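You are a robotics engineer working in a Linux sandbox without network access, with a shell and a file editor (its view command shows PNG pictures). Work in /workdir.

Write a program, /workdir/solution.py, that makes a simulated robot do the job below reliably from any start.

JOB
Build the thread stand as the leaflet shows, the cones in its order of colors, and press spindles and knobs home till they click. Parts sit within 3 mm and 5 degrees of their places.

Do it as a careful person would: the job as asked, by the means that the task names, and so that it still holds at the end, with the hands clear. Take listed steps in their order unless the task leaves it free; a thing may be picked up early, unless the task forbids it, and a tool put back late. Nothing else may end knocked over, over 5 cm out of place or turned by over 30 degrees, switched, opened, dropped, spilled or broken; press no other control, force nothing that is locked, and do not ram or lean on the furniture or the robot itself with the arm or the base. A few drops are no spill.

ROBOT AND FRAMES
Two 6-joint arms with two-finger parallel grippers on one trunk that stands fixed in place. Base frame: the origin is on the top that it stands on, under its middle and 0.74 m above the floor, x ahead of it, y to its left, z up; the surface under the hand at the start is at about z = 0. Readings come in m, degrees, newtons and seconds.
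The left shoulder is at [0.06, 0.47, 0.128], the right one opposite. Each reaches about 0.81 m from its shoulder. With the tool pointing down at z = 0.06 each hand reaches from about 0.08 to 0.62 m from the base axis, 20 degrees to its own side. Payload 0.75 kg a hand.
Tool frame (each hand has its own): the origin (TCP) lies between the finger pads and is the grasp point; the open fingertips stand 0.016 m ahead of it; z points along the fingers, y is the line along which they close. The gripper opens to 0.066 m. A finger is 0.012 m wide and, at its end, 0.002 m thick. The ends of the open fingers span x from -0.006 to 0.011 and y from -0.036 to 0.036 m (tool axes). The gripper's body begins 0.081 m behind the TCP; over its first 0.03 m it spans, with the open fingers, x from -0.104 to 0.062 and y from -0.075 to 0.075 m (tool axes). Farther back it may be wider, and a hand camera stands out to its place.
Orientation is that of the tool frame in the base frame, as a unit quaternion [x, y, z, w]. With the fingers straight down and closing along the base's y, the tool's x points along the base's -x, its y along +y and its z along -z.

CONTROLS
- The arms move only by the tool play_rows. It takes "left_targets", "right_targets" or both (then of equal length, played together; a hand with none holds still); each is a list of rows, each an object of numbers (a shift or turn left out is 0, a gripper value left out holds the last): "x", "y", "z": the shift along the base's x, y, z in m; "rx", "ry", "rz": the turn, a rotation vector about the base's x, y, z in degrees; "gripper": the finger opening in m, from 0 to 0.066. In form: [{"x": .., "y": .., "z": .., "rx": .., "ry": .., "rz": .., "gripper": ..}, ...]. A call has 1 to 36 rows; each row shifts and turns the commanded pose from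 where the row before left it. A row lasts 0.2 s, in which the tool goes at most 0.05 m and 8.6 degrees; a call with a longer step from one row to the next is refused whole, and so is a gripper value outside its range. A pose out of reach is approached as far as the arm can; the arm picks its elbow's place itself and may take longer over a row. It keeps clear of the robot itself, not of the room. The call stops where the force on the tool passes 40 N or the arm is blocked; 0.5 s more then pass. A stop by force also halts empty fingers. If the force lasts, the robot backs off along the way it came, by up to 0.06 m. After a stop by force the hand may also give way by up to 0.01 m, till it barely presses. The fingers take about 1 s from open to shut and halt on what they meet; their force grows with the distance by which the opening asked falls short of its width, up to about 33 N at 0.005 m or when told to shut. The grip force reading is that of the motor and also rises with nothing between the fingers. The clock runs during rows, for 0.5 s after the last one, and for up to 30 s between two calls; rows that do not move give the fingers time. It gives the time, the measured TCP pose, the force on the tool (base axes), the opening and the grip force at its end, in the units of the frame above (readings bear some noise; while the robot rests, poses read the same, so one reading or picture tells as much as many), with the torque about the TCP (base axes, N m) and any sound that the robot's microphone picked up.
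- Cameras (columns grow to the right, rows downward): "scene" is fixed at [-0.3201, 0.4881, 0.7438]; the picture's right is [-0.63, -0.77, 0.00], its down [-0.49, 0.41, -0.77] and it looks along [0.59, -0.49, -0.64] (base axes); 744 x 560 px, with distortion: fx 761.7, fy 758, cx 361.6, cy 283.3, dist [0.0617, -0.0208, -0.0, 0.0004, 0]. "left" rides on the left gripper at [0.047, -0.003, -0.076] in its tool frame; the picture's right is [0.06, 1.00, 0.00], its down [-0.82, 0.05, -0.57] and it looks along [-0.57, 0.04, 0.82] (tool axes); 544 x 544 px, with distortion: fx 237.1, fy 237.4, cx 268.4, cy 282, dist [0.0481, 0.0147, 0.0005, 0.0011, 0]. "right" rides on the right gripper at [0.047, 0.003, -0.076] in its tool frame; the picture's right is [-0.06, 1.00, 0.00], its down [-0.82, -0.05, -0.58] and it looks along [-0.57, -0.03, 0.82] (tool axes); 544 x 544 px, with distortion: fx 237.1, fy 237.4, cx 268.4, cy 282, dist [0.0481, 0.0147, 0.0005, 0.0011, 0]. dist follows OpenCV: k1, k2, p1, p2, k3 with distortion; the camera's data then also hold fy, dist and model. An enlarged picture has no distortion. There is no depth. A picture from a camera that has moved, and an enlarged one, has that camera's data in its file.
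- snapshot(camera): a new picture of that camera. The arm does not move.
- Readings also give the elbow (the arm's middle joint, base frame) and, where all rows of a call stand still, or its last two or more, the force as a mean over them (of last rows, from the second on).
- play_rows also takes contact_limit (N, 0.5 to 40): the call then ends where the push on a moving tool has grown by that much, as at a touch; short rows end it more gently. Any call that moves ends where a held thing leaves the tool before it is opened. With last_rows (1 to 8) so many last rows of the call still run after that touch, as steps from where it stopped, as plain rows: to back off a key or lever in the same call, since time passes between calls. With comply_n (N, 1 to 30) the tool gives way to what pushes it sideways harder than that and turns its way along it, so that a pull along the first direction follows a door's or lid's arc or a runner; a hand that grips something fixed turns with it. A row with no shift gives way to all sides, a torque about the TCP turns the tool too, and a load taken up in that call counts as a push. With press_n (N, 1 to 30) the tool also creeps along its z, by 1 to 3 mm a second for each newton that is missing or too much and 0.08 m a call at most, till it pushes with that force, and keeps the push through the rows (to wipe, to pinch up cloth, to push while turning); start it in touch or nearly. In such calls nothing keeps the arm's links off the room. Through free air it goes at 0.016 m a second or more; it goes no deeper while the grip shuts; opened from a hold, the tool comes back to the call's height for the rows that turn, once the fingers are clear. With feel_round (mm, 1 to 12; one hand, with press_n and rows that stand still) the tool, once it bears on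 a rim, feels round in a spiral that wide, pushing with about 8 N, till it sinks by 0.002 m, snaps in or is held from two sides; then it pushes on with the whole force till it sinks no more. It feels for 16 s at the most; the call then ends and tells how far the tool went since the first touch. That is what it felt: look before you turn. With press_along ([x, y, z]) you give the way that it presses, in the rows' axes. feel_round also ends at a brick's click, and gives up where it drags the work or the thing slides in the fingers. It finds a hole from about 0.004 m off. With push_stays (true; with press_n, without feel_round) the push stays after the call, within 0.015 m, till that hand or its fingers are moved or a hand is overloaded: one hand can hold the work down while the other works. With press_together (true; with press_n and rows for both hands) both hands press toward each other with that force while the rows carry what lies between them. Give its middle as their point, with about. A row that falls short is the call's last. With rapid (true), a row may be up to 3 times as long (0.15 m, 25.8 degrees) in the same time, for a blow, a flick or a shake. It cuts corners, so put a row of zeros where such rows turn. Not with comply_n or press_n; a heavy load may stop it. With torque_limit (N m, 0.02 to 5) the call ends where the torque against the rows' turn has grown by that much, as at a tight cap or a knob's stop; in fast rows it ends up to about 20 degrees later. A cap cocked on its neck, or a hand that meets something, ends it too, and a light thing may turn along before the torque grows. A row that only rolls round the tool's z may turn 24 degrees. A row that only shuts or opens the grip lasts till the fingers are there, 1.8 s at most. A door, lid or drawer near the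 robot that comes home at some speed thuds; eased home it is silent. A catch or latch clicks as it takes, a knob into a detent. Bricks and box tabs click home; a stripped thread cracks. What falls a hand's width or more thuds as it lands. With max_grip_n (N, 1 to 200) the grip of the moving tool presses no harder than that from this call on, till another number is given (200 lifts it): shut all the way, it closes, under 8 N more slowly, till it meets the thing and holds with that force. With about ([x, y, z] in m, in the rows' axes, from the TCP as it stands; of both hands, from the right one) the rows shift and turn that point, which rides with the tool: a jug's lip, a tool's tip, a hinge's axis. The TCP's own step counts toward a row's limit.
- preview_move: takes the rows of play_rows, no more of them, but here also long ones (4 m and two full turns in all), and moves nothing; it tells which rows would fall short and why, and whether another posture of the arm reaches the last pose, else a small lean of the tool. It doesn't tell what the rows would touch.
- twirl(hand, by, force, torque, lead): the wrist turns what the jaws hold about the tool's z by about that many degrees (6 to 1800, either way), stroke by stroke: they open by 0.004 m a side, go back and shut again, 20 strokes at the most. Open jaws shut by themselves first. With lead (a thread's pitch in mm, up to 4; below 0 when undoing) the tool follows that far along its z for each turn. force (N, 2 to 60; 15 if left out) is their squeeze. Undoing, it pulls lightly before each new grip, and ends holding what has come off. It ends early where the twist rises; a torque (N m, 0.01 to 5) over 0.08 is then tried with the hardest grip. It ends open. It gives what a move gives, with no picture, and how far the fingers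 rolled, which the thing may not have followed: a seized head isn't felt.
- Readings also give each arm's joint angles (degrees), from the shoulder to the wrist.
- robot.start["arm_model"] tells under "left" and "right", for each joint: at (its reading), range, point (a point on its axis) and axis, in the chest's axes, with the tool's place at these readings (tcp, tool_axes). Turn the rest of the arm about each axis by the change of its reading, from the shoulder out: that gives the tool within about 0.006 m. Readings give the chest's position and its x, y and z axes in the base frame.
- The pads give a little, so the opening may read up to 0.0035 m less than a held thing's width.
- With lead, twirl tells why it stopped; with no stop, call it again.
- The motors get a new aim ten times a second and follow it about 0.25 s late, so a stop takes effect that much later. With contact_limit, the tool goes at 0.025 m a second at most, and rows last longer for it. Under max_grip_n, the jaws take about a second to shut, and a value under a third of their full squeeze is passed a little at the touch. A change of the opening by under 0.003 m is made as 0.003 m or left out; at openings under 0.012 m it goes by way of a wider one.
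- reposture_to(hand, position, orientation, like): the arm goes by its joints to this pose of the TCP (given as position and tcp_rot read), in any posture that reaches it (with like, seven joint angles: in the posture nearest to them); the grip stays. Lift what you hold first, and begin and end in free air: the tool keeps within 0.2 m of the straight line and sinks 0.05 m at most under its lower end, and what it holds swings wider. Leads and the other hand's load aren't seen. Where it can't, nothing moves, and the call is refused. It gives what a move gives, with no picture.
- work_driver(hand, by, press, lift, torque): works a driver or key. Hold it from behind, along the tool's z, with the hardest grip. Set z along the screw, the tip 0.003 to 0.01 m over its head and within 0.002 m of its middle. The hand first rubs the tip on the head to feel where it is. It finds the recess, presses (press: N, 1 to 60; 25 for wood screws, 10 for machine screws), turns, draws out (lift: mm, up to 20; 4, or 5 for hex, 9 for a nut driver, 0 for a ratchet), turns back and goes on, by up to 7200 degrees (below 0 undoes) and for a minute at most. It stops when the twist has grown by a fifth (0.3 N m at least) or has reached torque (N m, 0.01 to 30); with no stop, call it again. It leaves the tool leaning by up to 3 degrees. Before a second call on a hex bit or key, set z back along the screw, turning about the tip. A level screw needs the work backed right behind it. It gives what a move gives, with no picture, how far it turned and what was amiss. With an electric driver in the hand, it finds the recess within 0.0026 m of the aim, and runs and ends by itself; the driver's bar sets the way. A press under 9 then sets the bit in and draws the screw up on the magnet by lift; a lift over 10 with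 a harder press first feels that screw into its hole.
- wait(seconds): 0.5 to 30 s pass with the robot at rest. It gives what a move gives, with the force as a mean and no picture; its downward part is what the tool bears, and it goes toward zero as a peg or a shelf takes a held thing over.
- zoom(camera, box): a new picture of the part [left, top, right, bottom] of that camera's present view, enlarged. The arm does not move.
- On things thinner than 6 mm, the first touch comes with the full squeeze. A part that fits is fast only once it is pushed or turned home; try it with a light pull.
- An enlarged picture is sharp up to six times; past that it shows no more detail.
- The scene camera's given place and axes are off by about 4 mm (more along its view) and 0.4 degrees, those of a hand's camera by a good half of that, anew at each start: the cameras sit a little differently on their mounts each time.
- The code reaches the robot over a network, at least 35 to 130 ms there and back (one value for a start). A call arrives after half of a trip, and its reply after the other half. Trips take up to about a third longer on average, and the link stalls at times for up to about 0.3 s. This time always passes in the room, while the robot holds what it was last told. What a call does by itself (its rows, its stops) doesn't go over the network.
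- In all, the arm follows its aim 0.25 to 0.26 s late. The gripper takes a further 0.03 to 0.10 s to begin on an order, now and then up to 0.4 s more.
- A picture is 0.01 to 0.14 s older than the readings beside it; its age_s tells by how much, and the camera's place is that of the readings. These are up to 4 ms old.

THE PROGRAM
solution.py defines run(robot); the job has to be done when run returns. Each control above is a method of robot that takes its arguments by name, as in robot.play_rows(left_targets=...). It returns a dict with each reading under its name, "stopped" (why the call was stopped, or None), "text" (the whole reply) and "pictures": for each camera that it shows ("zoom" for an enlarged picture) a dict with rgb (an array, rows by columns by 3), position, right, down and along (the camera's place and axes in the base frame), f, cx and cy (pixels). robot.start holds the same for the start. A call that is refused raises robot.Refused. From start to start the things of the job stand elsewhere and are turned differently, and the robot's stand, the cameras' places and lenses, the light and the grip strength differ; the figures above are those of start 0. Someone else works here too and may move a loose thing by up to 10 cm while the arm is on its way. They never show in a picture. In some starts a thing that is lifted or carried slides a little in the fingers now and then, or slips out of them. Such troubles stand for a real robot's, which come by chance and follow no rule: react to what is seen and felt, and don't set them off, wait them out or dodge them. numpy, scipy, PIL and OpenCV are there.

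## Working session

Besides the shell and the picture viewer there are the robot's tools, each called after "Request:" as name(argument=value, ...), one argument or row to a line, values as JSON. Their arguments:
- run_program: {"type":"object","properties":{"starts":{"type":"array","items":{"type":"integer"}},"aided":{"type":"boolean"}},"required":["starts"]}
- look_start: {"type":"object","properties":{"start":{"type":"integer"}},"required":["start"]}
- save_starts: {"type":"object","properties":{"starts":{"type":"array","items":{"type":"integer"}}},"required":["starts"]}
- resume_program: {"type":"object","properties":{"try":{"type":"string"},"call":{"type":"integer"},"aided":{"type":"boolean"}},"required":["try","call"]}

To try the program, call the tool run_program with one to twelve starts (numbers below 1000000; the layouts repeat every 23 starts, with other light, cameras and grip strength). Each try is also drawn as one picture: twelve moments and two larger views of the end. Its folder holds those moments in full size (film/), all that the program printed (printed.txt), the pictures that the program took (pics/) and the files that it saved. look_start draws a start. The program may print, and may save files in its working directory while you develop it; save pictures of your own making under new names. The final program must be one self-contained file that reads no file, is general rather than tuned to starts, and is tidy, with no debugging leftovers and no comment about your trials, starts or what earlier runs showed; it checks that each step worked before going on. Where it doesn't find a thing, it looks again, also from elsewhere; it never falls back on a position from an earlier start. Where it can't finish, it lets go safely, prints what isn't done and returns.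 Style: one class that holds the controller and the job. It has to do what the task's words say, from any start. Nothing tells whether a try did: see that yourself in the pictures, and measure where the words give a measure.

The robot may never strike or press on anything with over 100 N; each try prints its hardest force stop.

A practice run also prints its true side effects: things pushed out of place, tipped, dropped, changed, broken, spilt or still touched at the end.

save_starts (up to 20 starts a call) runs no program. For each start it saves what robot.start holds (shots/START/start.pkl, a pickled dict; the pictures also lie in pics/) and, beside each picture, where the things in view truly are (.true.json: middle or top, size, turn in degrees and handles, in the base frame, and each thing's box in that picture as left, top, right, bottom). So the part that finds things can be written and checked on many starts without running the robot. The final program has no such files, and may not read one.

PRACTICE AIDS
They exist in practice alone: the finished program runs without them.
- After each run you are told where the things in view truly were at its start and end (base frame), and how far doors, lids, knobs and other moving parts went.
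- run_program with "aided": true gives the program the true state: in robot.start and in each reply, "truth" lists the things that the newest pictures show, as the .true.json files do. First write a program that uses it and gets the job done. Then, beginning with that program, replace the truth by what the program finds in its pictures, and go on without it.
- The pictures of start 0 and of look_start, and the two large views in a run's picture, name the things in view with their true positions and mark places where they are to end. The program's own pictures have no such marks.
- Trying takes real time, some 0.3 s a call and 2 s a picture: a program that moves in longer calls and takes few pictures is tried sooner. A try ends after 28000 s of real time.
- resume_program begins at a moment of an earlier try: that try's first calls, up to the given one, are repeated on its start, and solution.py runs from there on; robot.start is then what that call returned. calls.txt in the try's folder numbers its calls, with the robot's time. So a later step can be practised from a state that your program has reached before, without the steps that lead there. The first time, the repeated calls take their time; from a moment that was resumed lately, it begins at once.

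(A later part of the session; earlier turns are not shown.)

```bash
cd /workdir && cat src/50_class.py
```

```text
class ThreadStand:
    """The controller of both arms and the job."""

    def __init__(self, robot):
        self.robot, self.state = robot, robot.start
        self.lens = {name: picture for name, picture in robot.start["pictures"].items()}
        self.arm = {hand: self.new_arm(hand) for hand in HANDS}
        self.things = {name: Record(kind=kind, colour=colour, on=None, local=None, lost=True, stray=False, hole=None, home=False) for name, kind, colour in THINGS}
        self.order = None
        self.fixtures = {"trunk": np.r_[balls_between((0, 0, 0.03), (0, 0, 0.06), 0.055), balls_between((0, 0, 0.095), (-0.154, 0, 0.563), 0.025)]}
        for hand, arm in self.arm.items():
            self.rebase(hand)
            foot = arm.shoulder * (1, 1, 0)
            self.fixtures[hand] = np.r_[balls_between(foot + 0.03 * UP, foot + 0.13 * UP, 0.07), carry_balls(frame(foot), balls_in_ring(0.09, 0.005, 0.015, 30))]
        self.clicks, self.offers, self.searches = 0, 0, Counter()
        self.luck, self.unrest, self.shunned = np.random.default_rng(0), 0.0, []

    # ---- Arms

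    def new_arm(self, hand):
        picture = self.lens[hand]
        arm = Record(shoulder=np.add(self.state["arm_model"][hand]["point"][1], self.state["chest position"]).round(3),
                     zero=np.zeros(6), calibration=np.zeros(12))
        arm.told_mount = arm.mount = inverse(self.reading(hand)) @ self.camera_frame(picture)
        return arm

    @staticmethod
    def camera_frame(picture):
        u, _, vt = np.linalg.svd(np.stack([picture["right"], picture["down"], picture["along"]], 1))
        return frame(picture["position"], u @ vt)

    def reading(self, hand):
        return frame(self.state[hand + "_position"], Rotation.from_quat(self.state[hand + "_tcp_rot"]).as_matrix())

    def joints(self, hand):
        """The true joint angles: those read, plus each joint's calibrated zero."""
        arm = self.arm[hand]
        return arm_angles(arm.shoulder, self.reading(hand)) + arm.zero

    def tool(self, hand, q=None):
        return arm_points(self.arm[hand].shoulder, self.joints(hand) if q is None else q)[2]

    def solve(self, hand, T):
        """Joint angles for a tool frame, or None beyond the arm's reach."""
        q = arm_angles(self.arm[hand].shoulder, T)
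        return q if (q > JOINT_LOW).all() and (q < JOINT_HIGH).all() else None

    def play(self, hand, rows, **options):
        try:
            self.state = self.robot.play_rows(**{hand + "_targets": rows}, **options)
        except self.robot.Refused as refusal:
            raise RuntimeError(f"a move was refused ({refusal})")
        self.clicks += any(line.startswith("heard") and ("snap" in line or "click" in line) for line in self.state["text"].splitlines())
        if self.state["stopped"]:
            self.rebase(hand)
        return self.state["stopped"]

    def drive(self, hand, path, rest=0, opening=None, push=None, touching=False, **options):
        """Takes up the joints' slack and runs through joint angles, one row each, aiming ahead by friction and sag.

        push is a (point, force) that the hand is to exert at the end."""
        arm = self.arm[hand]
        start = anchor = self.joints(hand)
        way, rows = np.zeros(6), []
        taut = start + np.clip(path[0] - start, *np.radians([-0.06, 0.06]))
        for q in path if push else [taut, taut, *path]:
            moving = np.abs(q - anchor) > np.radians(0.05)
            way, anchor = np.where(moving, np.sign(q - anchor), way), np.where(moving, q, anchor)
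            aim = q + way * FRICTION + self.sag(hand, q)
            if push:
                aim += joint_torques(arm.shoulder, q, *push) / STIFFNESS
            last, arm.command = arm.command, self.tool(hand, aim - arm.zero)
            step = np.r_[arm.command[:3, 3] - last[:3, 3], np.degrees(turn_vector(arm.command[:3, :3] @ last[:3, :3].T))]
            n = int(np.ceil(max(np.linalg.norm(step[:3]) / 0.049, np.linalg.norm(step[3:]) / 8.4, 1e-6)))
            rows += [dict(zip(("x", "y", "z", "rx", "ry", "rz"), map(float, step / n)))] * n
        if opening is not None:
            rows[0] = dict(rows[0], gripper=float(opening))
        rows += [{}] * rest
        stopped = None
        while rows and not stopped:
            stopped, rows = self.play(hand, rows[:36], **options), rows[36:]
        if stopped and not (push or touching or "left the tool" in stopped):
            raise RuntimeError(f"the {hand} hand met something ({stopped})")
        q = self.joints(hand)
        ahead = aim - q - self.sag(hand, q)
        if not (stopped or push or touching):
            stuck = (len(path) < 3) & (way * (q - start) < np.radians(0.04))
            due = np.where(way == 0, np.clip(ahead, -FRICTION, FRICTION), way * (FRICTION - stuck * np.radians(0.12)))
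            gain = np.where(np.abs(due - ahead) > np.radians(0.8), 0.8, arm.doubt)
            arm.command, arm.doubt = self.tool(hand, aim + gain * (due - ahead) - arm.zero), max(0.35, 0.7 * arm.doubt)
        return stopped

    def rebase(self, hand):
        """Takes the commanded pose to be the one that holds the arm where it is."""
        arm, q = self.arm[hand], self.joints(hand)
        arm.command, arm.doubt = self.tool(hand, q + self.sag(hand, q) - arm.zero), 1.0

    def sag(self, hand, q):
        return SAG * joint_torques(self.arm[hand].shoulder, q, self.tool(hand, q)[:3, 3], UP)

    def glide(self, hand, goal, speed=0.05, **options):
        """Moves the tool along a straight line to a frame."""
        T = self.tool(hand)
        shift, swing = goal[:3, 3] - T[:3, 3], turn_vector(goal[:3, :3] @ T[:3, :3].T)
        n = int(np.ceil(max(np.linalg.norm(shift), 0.25 * np.linalg.norm(swing), 1e-6) / (0.2 * speed)))
        path = [arm_angles(self.arm[hand].shoulder, frame(T[:3, 3] + s * shift, turn(s * swing) @ T[:3, :3])) for s in np.arange(1, n + 1) / n]
        return self.drive(hand, path, **options)

    def steer(self, hand, goal, points, **options):
        """One short step that brings points of the tool to where the goal frame has them, moving only the joints that are worth their jitter."""
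        shoulder, q, T, points = self.arm[hand].shoulder, self.joints(hand), self.tool(hand), np.atleast_2d(points)
        at, shift, swing = carry(T, points), np.diag([1, 1, 0.4]), np.diag([0.04, 0.04, 0.01])
        J = np.array([joint_torques(shoulder, q, p, force) for p in at for force in shift]
                     + [joint_torques(shoulder, q, at[0], np.zeros(3), moment) for moment in swing])
        due = np.r_[((carry(goal, points) - at) @ shift).ravel(), swing @ turn_vector(goal[:3, :3] @ T[:3, :3].T)]
        steps = [np.linalg.lstsq(J * used, due, rcond=None)[0] * used for used in list(product((0, 1), repeat=6))[1:]]
        step = min(steps, key=lambda s: ((J @ s - due) ** 2).sum() + ((J * np.hypot(JITTER * (s != 0), 0.1 * s)) ** 2).sum())
        LOG("    steer", self.miss(hand, goal, points).mean(0) * 1e3, np.degrees(step)) if VERBOSE else 0  # dev
        return self.drive(hand, [q + step], **options)

    def miss(self, hand, goal, points):
        return carry(self.tool(hand), points) - carry(goal, points)

    def settle(self, hand, goal, points, within, tries=10):
        """Nudges the tool till points of it lie where the goal frame has them, judged mainly across the table."""
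        for _ in range(tries):
            if np.linalg.norm(self.miss(hand, goal, points) * (1, 1, 0.35), axis=-1).max() < within:
                break
            self.steer(hand, goal, points)

    def grip(self, hand, opening):
        self.play(hand, [{"gripper": float(opening)}])
        return self.width(hand)

    def pinch(self, hand, opening):
        """Closes on something soft to just that opening, anew if the fingers come to rest elsewhere."""
        for _ in range(5):
            self.grip(hand, opening)
            for _ in range(2):
                self.play(hand, [{}] * 3)
            LOG("  pinch", self.width(hand) * 1e3, self.state[hand + "_finger_force"])  # dev
            if abs(self.width(hand) - opening) < 0.0013:
                break
            self.grip(hand, opening + 0.012)
        return self.width(hand)

    # ---- The map of things

    def pose(self, name):
        """The frame of a thing or of a hand. A thing's own is kept relative to what it is on."""
        if name is None or name in HANDS:
            return np.eye(4) if name is None else self.tool(name)
        return self.pose(self.things[name].on) @ self.things[name].local

    def note(self, name, T, on=None):
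        thing = self.things[name]
        thing.on, thing.local, thing.lost = on, inverse(self.pose(on)) @ T, False

    def lose(self, name):
        """Takes a part to be astray: anywhere near its place on the map, and any way up."""
        thing = self.things[name]
        self.note(name, self.pose(name))
        thing.lost, thing.stray, thing.hole, thing.home = True, True, None, False

    def held(self, hand):
        return next((name for name, thing in self.things.items() if thing.on == hand), None)

    def balls(self, names):
        known = [carry_balls(self.pose(name), BALLS[self.things[name].kind]) for name in names if self.things[name].local is not None]
        return np.concatenate(known + [np.zeros((0, 4))])

    def screen(self, *names):
        """The balls of all that may hide these things."""
        return self.balls(name for name, thing in self.things.items() if name not in names and not thing.lost)

    # ---- Keeping clear

    def scenery(self, without=(), floor=0.0):
        """The balls of all that stands on the table and rises above the floor."""
        balls = np.concatenate([*self.fixtures.values(), self.balls(n for n, thing in self.things.items() if n not in without and thing.on not in HANDS)])
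        return balls[balls[:, 2] + balls[:, 3] > floor + 0.003]

    def arm_balls(self, hand):
        """The balls of an arm and its load, with room to spare."""
        elbow, wrist, T = arm_points(self.arm[hand].shoulder, self.joints(hand))
        return np.concatenate([balls_between(self.arm[hand].shoulder, elbow, 0.06), balls_between(elbow, wrist, 0.06), balls_between(wrist, T[:3, 3], 0.06),
                               [[*carry(T, (0, 0, -0.1)), 0.13]], self.balls(filter(None, [self.held(hand)]))])

    def gap(self, hand, q, balls, boxes, load=None, floor=0.0):
        """The least distance of the arm, its hand and its load from the balls, and of the hand's body from the floor."""
        shoulder = self.arm[hand].shoulder
        elbow, wrist, T = arm_points(shoulder, q)
        far = balls[np.linalg.norm(balls[:, :3] - shoulder, axis=1) > 0.17]
        gaps = [gap_to_boxes(boxes, T, balls), undersides(boxes, T)[-4:].min() - floor,
                gap_to_link(shoulder, elbow, 0.035, far), gap_to_link(elbow, wrist, 0.032, far)]
        if load is not None:
            gaps.append(gap_to_balls(carry_balls(T, load), balls))
        return min(gaps)

    def load(self, hand):
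        thing = self.things.get(self.held(hand))
        return thing and carry_balls(thing.local, BALLS[thing.kind])

    def width(self, hand):
        return min(self.state[hand + "_grip_width"], OPEN)

    def route(self, hand, goal, opening=None, margin=0.02):
        """Joint angles of a clear way to the goal's joint angles, or None."""
        arm, start = self.arm[hand], self.joints(hand)
        balls, load = np.r_[self.scenery(), self.arm_balls(HANDS[hand == "left"])], self.load(hand)
        boxes = hand_boxes(max(self.width(hand), opening or 0))

        def lowest(T):
            return min(undersides(boxes, T).min(), 9 if load is None else bottom(carry_balls(T, load)))

        ends = [(self.tool(hand, q)[:3, 3], self.gap(hand, q, balls, boxes, load), lowest(self.tool(hand, q))) for q in (start, goal)]

        def raised(q, z, inward):
            T = self.tool(hand, q)
            T[:2, 3] += inward * unit((arm.shoulder - T[:3, 3])[:2])
            T[2, 3] = max(T[2, 3], z)
            return np.clip(arm_angles(arm.shoulder, T), JOINT_LOW, JOINT_HIGH)

        def clear(a, b):
            for s in np.random.default_rng(0).permutation(np.linspace(0, 1, int(np.abs(b - a) @ (0.6, 0.6, 0.5, 0.25, 0.25, 0.12) / 0.012) + 2)):
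                q = a + s * (b - a)
                T = self.tool(hand, q)
                need = min([margin] + [gap - 0.002 + 0.1 * np.linalg.norm(T[:3, 3] - end) for end, gap, _ in ends])
                height = min([CRUISE] + [z - 0.004 + 0.7 * np.linalg.norm(T[:2, 3] - end[:2]) for end, _, z in ends])
                if lowest(T) < height or self.gap(hand, q, balls, boxes, load) < need:
                    return False
            return True

        if clear(start, goal):
            return [goal]
        low = min(end[2] for end, _, _ in ends)
        for inward in (0.0, 0.06, -0.06, 0.12):
            for z in np.arange(low + 0.04, 0.43, 0.03):
                a, b = raised(start, z, inward), raised(goal, z, inward)
                if clear(a, b) and clear(start, a) and clear(b, goal):
                    return [a, b, goal]
        rng = np.random.default_rng(1)
        trees = ([[start]], [[goal]])
        for n in range(400):
            mine, theirs = trees[n % 2], trees[1 - n % 2]
            branch = mine[rng.integers(len(mine))]
            T = self.tool(hand, branch[-1] + rng.normal(0, (0, 0, 0, 0.1, 0.1, 0.5)))
            q = self.solve(hand, shifted(T, rng.normal((0, 0, 0.03), 0.05)))
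            if q is not None and clear(branch[-1], q):
                mine.append(branch + [q])
                other = min(theirs, key=lambda b: np.abs(b[-1] - q) @ (0.6, 0.6, 0.5, 0.25, 0.25, 0.12))
                if clear(q, other[-1]):
                    way = mine[-1] + other[::-1]
                    return (way[::-1] if n % 2 else way)[1:]
        return None

    def travel(self, hand, goal, opening=None, rest=1):
        """Goes to a tool frame by a clear way."""
        q = self.solve(hand, goal)
        way = None if q is None else self.route(hand, q, opening)
        if way is None:
            raise RuntimeError(f"no clear way for the {hand} hand")
        speed, path, before = 0.026 if self.held(hand) else 0.04, [], self.joints(hand)
        for after in way:
            frames = [self.tool(hand, before + s * (after - before)) for s in np.linspace(0, 1, 5)]
            rows = sum(max(np.linalg.norm(a[:3, 3] - b[:3, 3]) / speed, np.linalg.norm(turn_vector(a[:3, :3] @ b[:3, :3].T)) / 0.125)
                       for a, b in zip(frames, frames[1:]))
            if rows > 0.02:
                n = int(np.ceil(rows)) + 2
                shares = np.cumsum(np.minimum(np.minimum(np.arange(n), np.arange(n)[::-1]) + 1, 3))
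                path += [before + s * (after - before) for s in shares / shares[-1]]
                before = after
        stopped = self.drive(hand, path or [q], rest=rest, opening=opening)
        if stopped or np.linalg.norm(self.tool(hand)[:3, 3] - goal[:3, 3]) > 0.02:
            raise RuntimeError(f"the {hand} hand did not get there ({stopped})")

    def park(self, hand):
        goal = frame((0.26, SIDE[hand] * 0.53, 0.27), tool_axes(SIDE[hand] * 0.2))
        if np.linalg.norm(self.tool(hand)[:3, 3] - goal[:3, 3]) > 0.03:
            self.travel(hand, goal, rest=0)

    # ---- Cameras

    def look(self, camera, points=None, border=0.1):
        """A picture free of distortion, enlarged to the points if any are given."""
        lens = self.lens[camera]
        size = np.array(lens["rgb"].shape[1::-1], float)
        box = np.r_[0, 0, size]
        if points is not None:
            pose = self.camera_frame(lens) if camera == "scene" else self.tool(camera) @ self.arm[camera].mount
            c = carry(inverse(pose), points)
            n = c[:, :2] / np.maximum(c[:, 2:], 0.3 * np.linalg.norm(c, axis=1, keepdims=True))
            r2 = (n ** 2).sum(1, keepdims=True)
            k1, k2 = lens.get("dist", (0, 0))[:2]
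            pixels = np.clip(n * (1 + k1 * r2 + k2 * r2 ** 2) * lens["f"] + (lens["cx"], lens["cy"]), 0, size)
            half = size * np.clip((np.ptp(pixels, axis=0) / size).max() * (1 + 2 * border), 1 / 6, 1) / 2
            middle = np.clip((pixels.min(0) + pixels.max(0)) / 2, half, size - half)
            box = np.clip(np.r_[middle - half, middle + half], 0, np.r_[size, size])
        picture = self.robot.zoom(camera=camera, box=[round(float(b), 1) for b in box])["pictures"]["zoom"]
        return self.make_view(camera, picture)

    def make_view(self, camera, picture):
        view = new_view(picture["rgb"])
        view.camera, view.f, view.centre, view.pose = camera, picture["f"], np.array([picture["cx"], picture["cy"]]), self.camera_frame(picture)
        if camera in HANDS:
            arm = self.arm[camera]
            view.read_joints = arm_angles(arm.shoulder, frame(self.reading(camera)[:3, 3], view.pose[:3, :3] @ arm.told_mount[:3, :3].T))
            view.tool = self.tool(camera, view.read_joints + arm.zero)
            view.pose = view.tool @ arm.mount
            w = self.width(camera) / 2
            for s in (-1, 1):
                corners = [(x, s * (w + y), z) for z, xs, ys in FINGER for x in xs for y in ys]
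                outline = np.clip(project(view, carry(view.tool, corners)), -3e4, 3e4).astype(np.int32)
                cv2.fillConvexPoly(view.free, cv2.convexHull(outline), 0)
        return view

    # ---- Calibration

    def find_base(self):
        """Notes the base's rough pose, from high above or from the scene camera."""
        for hand, x, y, heading in (("left", 0.22, 0.1, 0.0), ("right", 0.22, -0.1, 0.0), ("left", 0.12, 0.12, -0.3),
                                    ("right", 0.3, -0.13, 0.3), ("left", 0.3, 0.16, -0.3), ("right", 0.12, -0.14, 0.3)):
            self.park(HANDS[hand == "left"])
            self.travel(hand, frame((x, y, 0.29), tool_axes(heading)))
            for camera in (hand, "scene"):
                fit = spot_base(self.look(camera))
                if fit:
                    return self.note("base", level_pose((*fit.pose[:2, 3], yaw_of(fit.pose)), BASE_TOP))
        raise RuntimeError("the base was not found")

    def calibration_frames(self, hand):
        """Tool frames that show the base with the wrist set in many ways."""
        shoulder, side = self.arm[hand].shoulder, SIDE[hand]
        for heading, lean, tip, height, aside in ((0, 0, 0, 0.22, 0.04), (75, 0, 0, 0.22, 0.03), (-60, 0, 0, 0.22, 0.05), (0, 0, 0, 0.3, 0.1),
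                                                  (-30, 25, 0, 0.22, 0.0), (-70, 35, 0, 0.22, -0.04), (-120, 0, 0, 0.22, 0.05), (-60, 10, 25, 0.22, 0.0),
                                                  (-60, 10, -25, 0.22, 0.0), (20, -15, 0, 0.22, 0.03), (-90, 15, 0, 0.27, 0.0), (-10, 30, 0, 0.24, 0.08)):
            R = turn_z(side * np.radians(heading)) @ turn(np.radians([tip, 0, 0])) @ tool_axes(0, np.radians(lean))
            sight = R @ unit(np.array([-0.2, 0, 1.0]))
            target = self.pose("base")[:3, 3] + (0, side * aside, 0)
            T = frame(target + sight * (height - BASE_TOP) / sight[2] + 0.03 * R[:, 0] * (-1, -1, 0), R)
            T[0, 3] = np.clip(T[0, 3], 0.08, 0.36)
            for _ in range(8):
                if self.solve(hand, T) is not None:
                    yield T
                    break
                T = shifted(T, 0.015 * unit((shoulder - T[:3, 3]) * (1, 1, 0)))

    def calibrate(self):
        """Finds each joint's zero and each camera's seat from many views of the base."""
        shots = []
        corners = [(x, y, 0) for x in (-0.18, 0.18) for y in (-0.06, 0.05)]
        for hand in HANDS:
            self.park(HANDS[hand == "left"])
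            for T in self.calibration_frames(hand):
                try:
                    self.travel(hand, T, rest=2)
                except RuntimeError:
                    continue
                view = self.look(hand, carry(self.pose("base"), corners))
                fit = spot_base(view)
                if fit:
                    shots.append(Record(hand=hand, q=view.read_joints, base=inverse(view.pose) @ fit.pose,
                                        root=np.linalg.cholesky(np.linalg.inv(fit.cover + np.diag(np.square([2e-4] * 3 + [8e-4] * 3)))).T))
                    misfits = self.fit_arms(shots)
        if shots:
            shots = [shot for shot, misfit in zip(shots, misfits) if misfit < 15]
        if min(sum(s.hand == hand for s in shots) for hand in HANDS) < 4:
            raise RuntimeError("too few views of the base to calibrate the arms")
        self.fit_arms(shots)

    def fit_arms(self, shots):
        """Fits the zeros, the cameras' seats and the base's pose to the shots; tells how badly each shot fits."""
        spread = np.tile([0.015, 0.008, 0.008, 0.025, 0.025, 0.025, 0.0025, 0.0025, 0.0025, 0.004, 0.004, 0.004], 2)
        first = {hand: 12 * k for k, hand in enumerate(HANDS)}

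        def mount(x, hand):
            return self.arm[hand].told_mount @ frame(x[first[hand] + 6:][:3], turn(x[first[hand] + 9:][:3]))

        def misses(x):
            mounts, base, out = {hand: mount(x, hand) for hand in HANDS}, inverse(level_pose(x[24:], BASE_TOP)), [x[:24] / spread]
            for s in shots:
                D = base @ self.tool(s.hand, s.q + x[first[s.hand]:][:6]) @ mounts[s.hand] @ s.base
                out.append(s.root @ np.r_[D[:3, 3], cv2.Rodrigues(D[:3, :3])[0].ravel()])
            return np.concatenate(out)

        base = self.pose("base")
        x = np.r_[self.arm["left"].calibration, self.arm["right"].calibration, base[:2, 3], yaw_of(base)]
        fit = least_squares(misses, x, x_scale=0.01, loss="soft_l1", f_scale=2.5, max_nfev=25)
        self.note("base", level_pose(fit.x[24:], BASE_TOP))
        for hand, arm in self.arm.items():
            arm.calibration = fit.x[first[hand]:][:12]
            arm.zero, arm.mount = arm.calibration[:6], mount(fit.x, hand)
        return np.abs(fit.fun[24:].reshape(-1, 6)).max(1)
```

```bash
cd /workdir && cat src/60_find.py src/70_plan.py
```

```text
    # ---- Finding things

    def gone(self, name, view):
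        """Whether the view shows bare table where the map has the thing."""
        points = self.balls([name])[:, :3]
        shown = in_sight(view, points, self.screen(name)) & (unit(view.pose[:3, 3] - points)[:, 2] > 0.7)
        return shown.mean() > 0.3 and sample(coloured(view, "table"), project(view, points[shown]), cv2.INTER_NEAREST).mean() > 0.5

    def guesses(self, name, views):
        """Poses at which the views show the thing's colour and the map has nothing of that colour."""
        thing = self.things[name]
        known = self.balls(n for n, other in self.things.items() if not other.lost and (other.colour == thing.colour or n == "leaflet"))
        for view in views:
            coloured(view, thing.colour)
        views = [masked(view, known) for view in views]
        if thing.kind == "pad":
            return [shifted(T, -0.01 * UP) for T in flat_shapes(views, "dark", 0.01, 0.024, [0], 0.45)]
        if thing.kind in TURNED:
            z, least, most = {"cone": (0.035, 4e-4, 9e-3), "knob": (0.01, 1e-4, 1.5e-3)}[thing.kind]
            points = [(-rays(view, pixel)[2], on_level(view, pixel, z)) for view in views for pixel in blobs(view, thing.colour, z, least, most)]
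            return [frame(p - z * UP) for _, p in sorted(points, key=lambda p: -p[0])]
        z, half, origin = {"base": (BASE_TOP, (0.168, 0.042), (0, 0.006, 0)), "rack": (RACK_TOP, (0.067, 0.0445), (0, 0, -RACK_TOP)),
                           "bar": (REST_TOP + 0.009, (0.16, 0.011), (0, 0, -0.009))}[thing.kind]
        shapes = flat_shapes(views, thing.colour, z, half, np.radians(np.arange(0, 180, 3)), 0.35)
        return [T @ frame(R=turn_z(a)) @ frame(origin) for T in shapes for a in ((0, np.pi) if name == "base" else (0,))]

    def spot(self, name, views):
        """Looks for a lost thing in wide views and notes where it is."""
        kind, screen, fits = self.things[name].kind, self.screen(name), []
        for T in self.guesses(name, views)[:6] + ([] if self.things[name].local is None else [self.pose(name)]):
            points = carry(T, BALLS[kind][:, :3])
            best = sorted(views, key=lambda v: -in_sight(v, points, screen).mean() * unit(v.pose[:3, 3] - T[:3, 3])[2])[:2]
            spread = (0.008, 0.008, 0.001, 0, 0, 0 if kind in TURNED else 0.04)
            fits += [fit_pose([view], kind, T, spread, (0.008, 0.004, 0.002, 0.001), screen=screen) for view in best]
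            if max(fit.share * (fit.count > 40) for fit in fits) > 0.8:
                break
        fit = max(fits, key=lambda f: f.share * (f.count > 25), default=None)
        if fit and fit.share > {"knob": 0.3, "pad": 0.4, "cone": 0.5}.get(kind, 0.65) and fit.count > 25:
            self.note(name, fit.pose)
            LOG("spotted", name, fit.pose[:3, 3] * 1e3, round(fit.share, 2), fit.count)  # dev
            if name == "bar" and self.things["rest"].lost:
                self.note("rest", shifted(fit.pose, -fit.pose[2, 3] * UP))

    def notice(self, views):
        """Checks the map against wide views, and looks in them for all that is lost."""
        if self.things["leaflet"].lost:
            leaflet = max(filter(None, map(spot_leaflet, views)), key=lambda found: found.share, default=None)
            if leaflet:
                self.note("leaflet", leaflet.pose)
                self.order = leaflet.order
        for name, thing in self.things.items():
            if thing.colour and thing.on is None and not thing.lost and self.pose(name)[2, 2] > 0.95:
                if not thing.lost and any(self.gone(name, view) for view in views): LOG("GONE", name, self.pose(name)[:3, 3] * 1e3)  # dev
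                thing.lost = any(self.gone(name, view) for view in views)
        for name, thing in self.things.items():
            if thing.colour and thing.lost and not thing.stray:
                self.spot(name, views)

    def outlook(self, hand, goal):
        """A wide view from a tool frame, or None if the hand cannot get there."""
        try:
            self.park(HANDS[hand == "left"])
            self.travel(hand, goal, opening=OPEN, rest=2)
        except RuntimeError:
            return None
        return self.look(hand)

    def viewpoints(self, point, distance):
        """Hands and tool frames whose camera sees the point from that far, the handiest first."""
        found, balls = [], self.scenery()
        for hand in HANDS:
            for heading, lean in product(np.radians(np.arange(-180, 180, 20)), (0, -0.35, 0.35)):
                R = tool_axes(heading, lean)
                T = frame(point - R @ (self.arm[hand].mount[:3, 3] + distance * SIGHT), R)
                strain = self.strain(hand, T) + 3 * abs(lean)
                if strain < 6 and T[2, 3] > CRUISE + 0.02 and self.gap(hand, self.solve(hand, T), balls, hand_boxes(OPEN)) > 0.02:
                    found.append((strain, hand, T))
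        return [entry[1:] for entry in sorted(found, key=lambda entry: entry[0])]

    def stock_rack(self):
        """Tells the posts in the rack from the spindles by their outlines."""
        rods = [name for name, thing in self.things.items() if thing.kind in RODS]
        for hand, T in self.viewpoints(self.pose("rack")[:3, 3] + 0.09 * UP, 0.3)[:12:2]:
            view = self.outlook(hand, T)
            self.notice([view] if view else [])
            if view and not self.things["rack"].lost:
                feet = carry(self.pose("rack"), [(x, y, RACK_FLOOR) for x, y in RACK_HOLES])
                view = self.look(hand, np.r_[feet, feet + 0.171 * UP])
                fits = [[fit_pose([view], kind, frame(foot), (0.003, 0.003, 0.001, 0, 0, 0), (0.004, 0.002, 0.001))
                         for kind in RODS] for foot in feet]
                fits.sort(key=lambda pair: pair[1].share - pair[0].share)
                tall = [int(self.things[name].kind == "post") for name in rods]
                LOG("rack", [(round(a.share, 2), round(b.share, 2)) for a, b in fits])  # dev
                if all(pair[k].share > max(0.4, pair[1 - k].share + 0.05) for pair, k in zip(fits, tall)):
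                    for name, pair, k in zip(rods, fits, tall):
                        self.note(name, pair[k].pose, "rack")
                    return
        raise RuntimeError("the rods in the rack could not be told apart")

    def missing(self):
        """The lost things that are still worth a search."""
        return [name for name, thing in self.things.items()
                if thing.lost and self.searches[name] < 2 and (thing.colour or thing.local is not None or name == "leaflet")]

    def survey(self):
        """Looks over the whole table with both hands."""
        views = [self.outlook(hand, frame((x, SIDE[hand] * y, 0.28), tool_axes(0, np.radians(lean)))) for hand in HANDS[::-1] for x, y, lean in OUTLOOKS]
        self.notice([view for view in views if view])
        self.search()
        for name in ("leaflet", "rack"):
            if self.things[name].lost:
                raise RuntimeError(f"the {name} was not found")
        self.stock_rack()

    def search(self):
        """Looks from place after place, nearest to where a lost thing was last seen first, till nothing is lost."""
        places = [(x, y, heading) for x in (0.06, 0.17, 0.28, 0.39, 0.5)
                  for y, heading in ((-0.42, 0.3), (-0.28, -0.5), (-0.12, 0.6), (0.0, 0.0), (0.12, -0.6), (0.28, 0.5), (0.42, -0.3))]
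        mistaken = []
        while self.missing() and places:
            known = [self.pose(name)[:2, 3] for name in self.missing() if self.things[name].local is not None]
            places.sort(key=lambda place: min([np.linalg.norm(place[:2] - last) for last in known], default=0))
            x, y, heading = places.pop(0)
            hand = HANDS[y < 0]
            frames = [frame((x, y, 0.26) - 0.15 * R[:, 2] * (1, 1, 0), R) for R in (tool_axes(heading, lean) for lean in (0, 0.25, 0.5))]
            goal = next((T for T in frames if self.strain(hand, T) < 4), None)
            view = None if goal is None else self.outlook(hand, goal)
            if view:
                self.notice([view])
                suspects = [(name, self.suspect(name, view, mistaken)) for name in self.missing() if self.things[name].kind in ROLLER]
                for name, suspect in suspects:
                    if suspect and self.things[name].lost and not self.inspect(name, view, suspect):
                        mistaken.append((name, carry_balls(suspect.pose, BALLS[self.things[name].kind])))
        self.searches.update(self.missing())

    def likely_poses(self, name, views, around, within, mistaken=()):
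        """Groups of poses at which the views show something like a part that may lie any way up."""
        thing = self.things[name]
        alike = [n for n, other in self.things.items() if not other.lost and n not in ("base", "rack", "rest")
                 and (n == "leaflet" or thing.colour in (None, other.colour))]
        strip = BRIM if thing.kind in RODS else STRIP[:len(STRIP) * (thing.colour == "dark")]
        clutter = np.concatenate([*self.fixtures.values(), self.balls(alike), carry_balls(self.pose("base"), strip), *(balls for n, balls in mistaken if n == name)])
        return roller_poses([evidence(view, thing.colour, clutter) for view in views], thing.kind, self.screen(name), around, within, self.luck)

    def usual_poses(self, name, view):
        """Where a lost part may stand upright: in a free seat or a hole of the rack near its last place, or on the table."""
        thing = self.things[name]
        seats = [self.seat(thing.kind, hole) for hole in self.holes(thing.kind) if not self.part_at(thing.kind, hole)]
        seats += [self.pose("rack") @ frame((x, y, RACK_FLOOR)) for x, y in RACK_HOLES if thing.kind in RODS]
        seats = [T for T in seats if thing.local is not None and np.linalg.norm((T - self.pose(name))[:2, 3]) < 0.03]
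        return [[T] for T in seats + (self.guesses(name, [view])[:1] if thing.colour else [])]

    def fit_closely(self, name, hand, poses, close=()):
        """Enlarges the place of the first pose and fits a part to that and to earlier close views."""
        kind = self.things[name].kind
        close = [*close, self.close_up(hand, carry_balls(poses[0], BALLS[kind]) + (0, 0, 0, 0.012 + ROLLER[kind][1] / 5))]
        fit = best_roller(close, kind, poses, self.screen(name), self.balls(["base", "rack"]))
        LOG("inspected", name, len(close), round(fit.share, 2), carry(fit.pose, ROLLER[kind][0] * UP) * 1e3, fit.pose[:3, 2])  # dev
        return Record(pose=fit.pose, share=fit.share, close=close)

    def suspect(self, name, view, mistaken):
        """The best fit of a lost part to enlargements of what is like it in the present view, or None."""
        kind, best = self.things[name].kind, None
        around, within = (np.array([0.3, 0, 0]), 1.0) if self.things[name].local is None else (self.pose(name)[:3, 3], 0.25)
        taken = np.concatenate([self.screen(name, "base", "rack", "rest"), *(balls for n, balls in mistaken if n == name)])
        for poses in self.usual_poses(name, view) + self.likely_poses(name, [view], around, within, mistaken)[:3]:
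            if in_sight(view, fronts(view.pose[:3, 3], carry_balls(poses[0], BALLS[kind])), taken).mean() > 0.5:
                fit = self.fit_closely(name, view.camera, poses)
                best = fit if fit.share > (best.share if best else 0.42) else best
                if fit.share > 0.65:
                    break
        return best

    def inspect(self, name, view, fit):
        """Looks at a suspect from two more sides, and notes its pose if it is the lost part; tells whether it is."""
        kind, views = self.things[name].kind, [view]
        middle, half, _ = ROLLER[kind]
        for hand, T in self.viewpoints(carry(fit.pose, middle * UP), 0.21 + half / 2):
            eye, at = (T @ self.arm[hand].mount)[:3, 3], carry(fit.pose, middle * UP)
            if (len(views) < 3 and fit.share > 0.3 and all(unit(eye - at) @ unit(other.pose[:3, 3] - at) < 0.88 for other in views)
                    and blocked(eye, fronts(eye, carry_balls(fit.pose, BALLS[kind])), self.screen(name, "base", "rack", "rest")).mean() < 0.3):
                views += filter(None, [self.outlook(hand, T)])
                if len(views) > len(fit.close):
                    others = self.likely_poses(name, views, at, 0.02)[:1]
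                    fit = self.fit_closely(name, hand, [fit.pose, *(T for poses in others for T in poses)], fit.close)
        if fit.share < (0.7, 0.5, 0.44)[len(views) - 1]:
            return False
        self.note(name, max(self.alike(kind, fit.pose), key=lambda T: T[2, 2]))
        self.things[name].stray = True
        self.claim_seat(name)
        self.notice(views)
        return True

    @staticmethod
    def alike(kind, pose):
        """The pose, and its reverse if the part is the same both ways up."""
        return [pose] + [reverse(kind, pose)] * (kind in ("spindle", "pad"))

    # ---- Planning grips

    def strain(self, hand, T):
        """How awkward a tool frame is for the arm; infinite out of reach."""
        q = self.solve(hand, T)
        if q is None or q[2] < np.radians(34):
            return np.inf
        q = np.degrees(q)
        return (max(58 - q[2], q[2] - 145, 0) / 13) ** 2 + (q[3] / 70) ** 2 + (q[5] / 150) ** 2 + (max(35 - q[4], q[4] - 108, 0) / 12) ** 2

    def reluctance(self, T):
        """What trouble adds to a tool frame's cost: something by chance, and much where the hand has failed before."""
        failures = sum(np.linalg.norm((T - other)[:3, 3]) < 0.03 and np.abs(T - other).max() < 0.25 for other in self.shunned)
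        return self.luck.random() * self.unrest + 12 * failures

    @staticmethod
    def backing(kind, hold):
        """How far the tool must go back along its fingers for them to be clear of the thing."""
        balls = carry_balls(hold, BALLS[kind])
        return next((d for d in np.arange(0.015, 0.14, 0.005) if gap_to_boxes(hand_boxes(0), frame((0, 0, -d)), balls) > 0.008), 0.14)

    def stance(self, hand, frames, way, opening, name, floor=0.0, least=0.002):
        """The cost and frame of the best of the tool frames for handling a thing; way(T) gives the other frames that the tool must pass."""
        balls, boxes = self.scenery([name], floor), hand_boxes(opening)
        best = np.inf, None
        for strain, T in sorted(((self.strain(hand, T) + self.reluctance(T), T) for T in frames), key=lambda pair: pair[0]):
            if strain >= best[0]:
                break
            passed = [T, *way(T)]
            strain = (strain + max(self.strain(hand, P) for P in passed)) / 2
            gap = 0.02
            for P in passed if strain < best[0] else ():
                gap = min(gap, self.gap(hand, self.solve(hand, P), balls, boxes, floor=floor))
                if gap < least:
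                    break
            cost = strain + ((0.02 - gap) / 0.009) ** 2 + max(0.002 - gap, 0) / 0.0003
            if gap >= least and cost < best[0]:
                best = cost, T
        return best

    @staticmethod
    def turnings(kind):
        return [frame(R=turn_z(a)) for a in np.radians(np.arange(0, 360, {"bar": 180, "spindle": 6}.get(kind, 12)))]

    @staticmethod
    def from_above(frames, opening, floor, roll=0.1):
        """Those of the tool frames whose fingers point down and close about level, raised as far as the fingertips need."""
        frames = [T for T in frames if abs(T[2, 1]) < roll and T[2, 2] < -0.55]
        lifts = [max(0, floor + 0.001 - undersides(hand_boxes(opening), T).min()) for T in frames]
        return [shifted(T, lift * UP) for T, lift in zip(frames, lifts) if lift < 0.006]

    def way_out(self, name, pose):
        """The shifts that free a part: first along the table if something lies over it, then up."""
        load = carry_balls(pose, BALLS[self.things[name].kind])
        balls = self.scenery([name], bottom(load))

        def gap(shift):
            return gap_to_balls(load + np.r_[shift, 0], balls)

        need = min(gap(np.zeros(3)), 0.002) - 0.002
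        for far, a in [(0, 0), *product(np.arange(0.02, 0.08, 0.01), np.radians(np.arange(0, 360, 30)))]:
            slide = far * turn_z(a)[:, 0]
            if (all(gap(slide + z * UP) > (0.005 if far else need) for z in np.arange(0.005, 0.1, 0.005))
                    and all(gap(share * slide) > need for share in (0.25, 0.5, 0.75, 1))):
                return [slide] * bool(far) + [slide + next((z for z in (0.04, 0.06, 0.08) if gap(slide + z * UP) > 0.002), 0.1) * UP]
        return [0.04 * UP]

    def grasps(self, name, pose, tight=False):
        """The ways to take a part that lies at the pose, the cheapest first; tight ones may brush against what is next to it."""
        kind, found = self.things[name].kind, []
        grip, floor = GRIP[kind], max(0.0, bottom(carry_balls(pose, BALLS[kind])) - 0.005 * (kind == "bar"))
        gape, out = grip.width + 0.007 if tight else grip.gape, self.way_out(name, pose)
        heights = grip.heights if pose[2, 2] > 0.7 else sorted(grip.heights, key=lambda height: abs(height - ROLLER[kind][0]))
        for hand, way_up, lean in product(HANDS, self.alike(kind, pose), np.radians(grip.leans)):
            R, seats = tool_axes(0, lean), lean < 1
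            for height in heights:
                G = frame(height * UP - R @ (TIP - grip.depth * UP), R)
                frames = self.from_above([way_up @ Z @ G for Z in self.turnings(kind)], gape, floor, 0.45 if tight or kind == "bar" else 0.1)
                blind = unit(carry(inverse(G @ self.arm[hand].mount), -HOVER * UP))[2] < 0.705
                if not frames or (seats and blind) or gap_to_boxes([b[-4:] for b in hand_boxes(gape)], G, BALLS[kind]) < 0.005:
                    continue
                back = self.backing(kind, inverse(G))

                def way(T):
                    far = max(back, (CRUISE - T[2, 3]) / -T[2, 2] + 0.02)
                    return [T @ frame((0, 0, -d)) for d in np.linspace(far, 0, 4, endpoint=False)] + [shifted(T, shift) for shift in out]

                cost, T = self.stance(hand, frames, way, gape, name, floor, -0.004 if tight else 0.002)
                if T is not None:
                    awkward = min(lean / (0.3 if kind == "pad" else 0.45), 2.5) ** 2 + (height != heights[0])
                    found.append(Record(hand=hand, name=name, pose=way_up, tool=T, hold=inverse(T) @ way_up, watch=way(T)[0],
                                        back=back, gape=gape, out=out, seats=seats, stop=None, cost=cost + awkward))
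                    if cost < 2:
                        break
        return sorted(found, key=lambda grasp: grasp.cost)

    def seat(self, kind, hole):
        """Where a part belongs."""
        return self.pose("base") @ frame((0 if kind == "bar" else HOLE_X[hole], 0, SEAT[kind].z))

    def aside(self, hand, kind, hold, T):
        """The shift that takes a part, held so over its seat, out of the camera's line of sight to the mouth."""
        if kind == "bar":
            return -0.028 * np.sign(T[0, 1]) * T[:3, 1]
        ahead, eye = unit(np.cross(T[:3, 1], UP)), T[:3, :3] @ (self.arm[hand].mount - hold)[:3, 3]
        radius = max(r for _, r in TURNED[kind].outline) / 1000
        return max(radius + 0.008 + HOVER * (eye @ ahead) / (eye[2] + HOVER), 0) * ahead

    def seating(self, hand, name, hold, hole):
        """The best way to seat a part that is held so; a ring may be let go a little early, a rod may hover aside to show its hole."""
        kind = self.things[name].kind
        seat, back, best = self.seat(kind, hole), self.backing(kind, hold), Record(cost=np.inf)
        mouth, screen = carry(self.pose("base"), ring_edge((HOLE_X[hole], 0, 0), 0.008, 6)[:, :3]), self.screen(name, "base")
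        for drop, sidestep in product((0, 0.008, 0.016, 0.024) if kind in ("pad", "cone") else [0], (0, 0.04, -0.04) if kind in RODS else [0]):
            rise, extra = SEAT[kind].slide + HOVER - drop, drop / 0.008 + abs(sidestep) / 0.04

            def way(T):
                return [shifted(T, rise * UP + self.aside(hand, kind, hold, T) + sidestep * T[:3, 1]), shifted(T, rise / 2 * UP),
                        T @ frame((0, 0, -back / 2)), T @ frame((0, 0, -back))]

            if extra < best.cost and hold[2, 2] < -0.45:
                frames = [shifted(seat @ Z @ inverse(hold), drop * UP) for Z in self.turnings(kind)]
                frames = [T for T in frames if kind not in RODS or not blocked((way(T)[0] @ self.arm[hand].mount)[:3, 3], mouth, screen).any()]
                cost, T = self.stance(hand, frames, way, GRIP[kind].width + 0.012, name, BASE_TOP)
                if cost + extra < best.cost:
                    best = Record(cost=cost + extra, tool=T, hover=way(T)[0], drop=drop)
        return best

    def setting(self, hand, name, hold, pose):
        """The best way to set a part that is held so down on the table at the pose."""
        kind = self.things[name].kind
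        back, opening = self.backing(kind, hold), GRIP[kind].width + 0.012

        def way(T):
            return [shifted(T, CRUISE * UP), shifted(T, CRUISE / 2 * UP), T @ frame((0, 0, -back))]

        frames = self.from_above([pose @ Z @ inverse(hold) for Z in self.turnings(kind)], opening, 0, 0.2)
        roomy = frames and gap_to_balls(carry_balls(pose, BALLS[kind]), self.scenery([name])) > 0.012
        cost, T = self.stance(hand, frames if roomy else [], way, opening, name)
        return Record(cost=cost + 6 * (kind in RODS and pose[2, 2] > 0.7), tool=T, pose=pose)

    def direct(self, grasps, hole):
        """The cheapest of the grasps with which a part can be seated at once, or None."""
        best = None
        for grasp in grasps:
            if grasp.seats and (best is None or grasp.cost < best.total):
                total = grasp.cost + self.seating(grasp.hand, grasp.name, grasp.hold, hole).cost
                if total < (best.total if best else np.inf):
                    best = Record(**vars(grasp), total=total)
        return best

    def free_spots(self, name, hands):
        """Bare places on the table, the roomiest and nearest to those hands first."""
        spots = np.array([(x, y, 0.02) for x in np.arange(0.05, 0.46, 0.01) for y in np.arange(-0.36, 0.361, 0.01)])
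        balls = self.scenery([name])
        room = np.array([(np.linalg.norm(balls[:, :3] - spot, axis=1) - balls[:, 3]).min() for spot in spots]) - GRIP[self.things[name].kind].width / 2
        far = np.max([np.abs(np.linalg.norm(spots - self.arm[hand].shoulder, axis=1) - 0.38) for hand in hands], 0)
        cost = np.where(room > 0.015, (np.maximum(far - 0.1, 0) / 0.05) ** 2 + (np.maximum(0.06 - room, 0) / 0.02) ** 2, np.inf)
        for _ in range(6):
            if np.isfinite(cost.min()):
                spot = spots[cost.argmin()]
                cost[np.linalg.norm(spots - spot, axis=1) < 0.05] = np.inf
                yield spot * (1, 1, 0)

    def stops(self, name, hands, lying):
        """Poses in which a part can rest at bare places: upright, and also lying if that is asked for."""
        kind = self.things[name].kind
        turns = [turn_z(np.pi / 2)]
        if lying and kind != "pad":
            tilt = {"bar": 0, "cone": np.radians(95.3)}.get(kind, np.pi / 2)
            turns += [turn_z(a) @ turn_y(tilt) for a in np.radians(np.arange(0, 360, 60))]
        return [resting_pose(kind, spot, R) for spot in self.free_spots(name, hands) for R in turns]

    def plan(self, name, hole):
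        """How to take a part: for its seat, or for a stop on the table from where it can be taken better."""
        thing, pose = self.things[name], self.pose(name)
        grasps = self.grasps(name, pose) or (self.grasps(name, pose, tight=True) if thing.stray or self.unrest else [])
        best = self.direct(grasps, hole)
        if grasps and (best is None or (best.total > grasps[0].cost + 4 and (thing.stray or thing.kind in ("pad", "cone", "knob")))):
            hands = {grasps[0].hand, HANDS[bool(self.seat("pad", hole)[1, 3] < 0)]}
            for stop in self.stops(name, hands, lying=pose[2, 2] < 0.7 or thing.kind in (*RODS, "bar")):
                settings = [(grasp, self.setting(grasp.hand, name, grasp.hold, stop)) for grasp in grasps[:6]]
                grasp, setting = min(settings, key=lambda pair: pair[0].cost + pair[1].cost)
                total = grasp.cost + setting.cost + 3
                if total < (best.total if best else np.inf):
                    then = self.direct(self.grasps(name, stop), hole)
                    total += then.total if then else 40 + 10 * self.luck.random() - 10 * stop[2, 2]
                    if total < (best.total if best else np.inf):
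                        best = Record(**{**vars(grasp), "stop": stop}, total=total)
        return best
```

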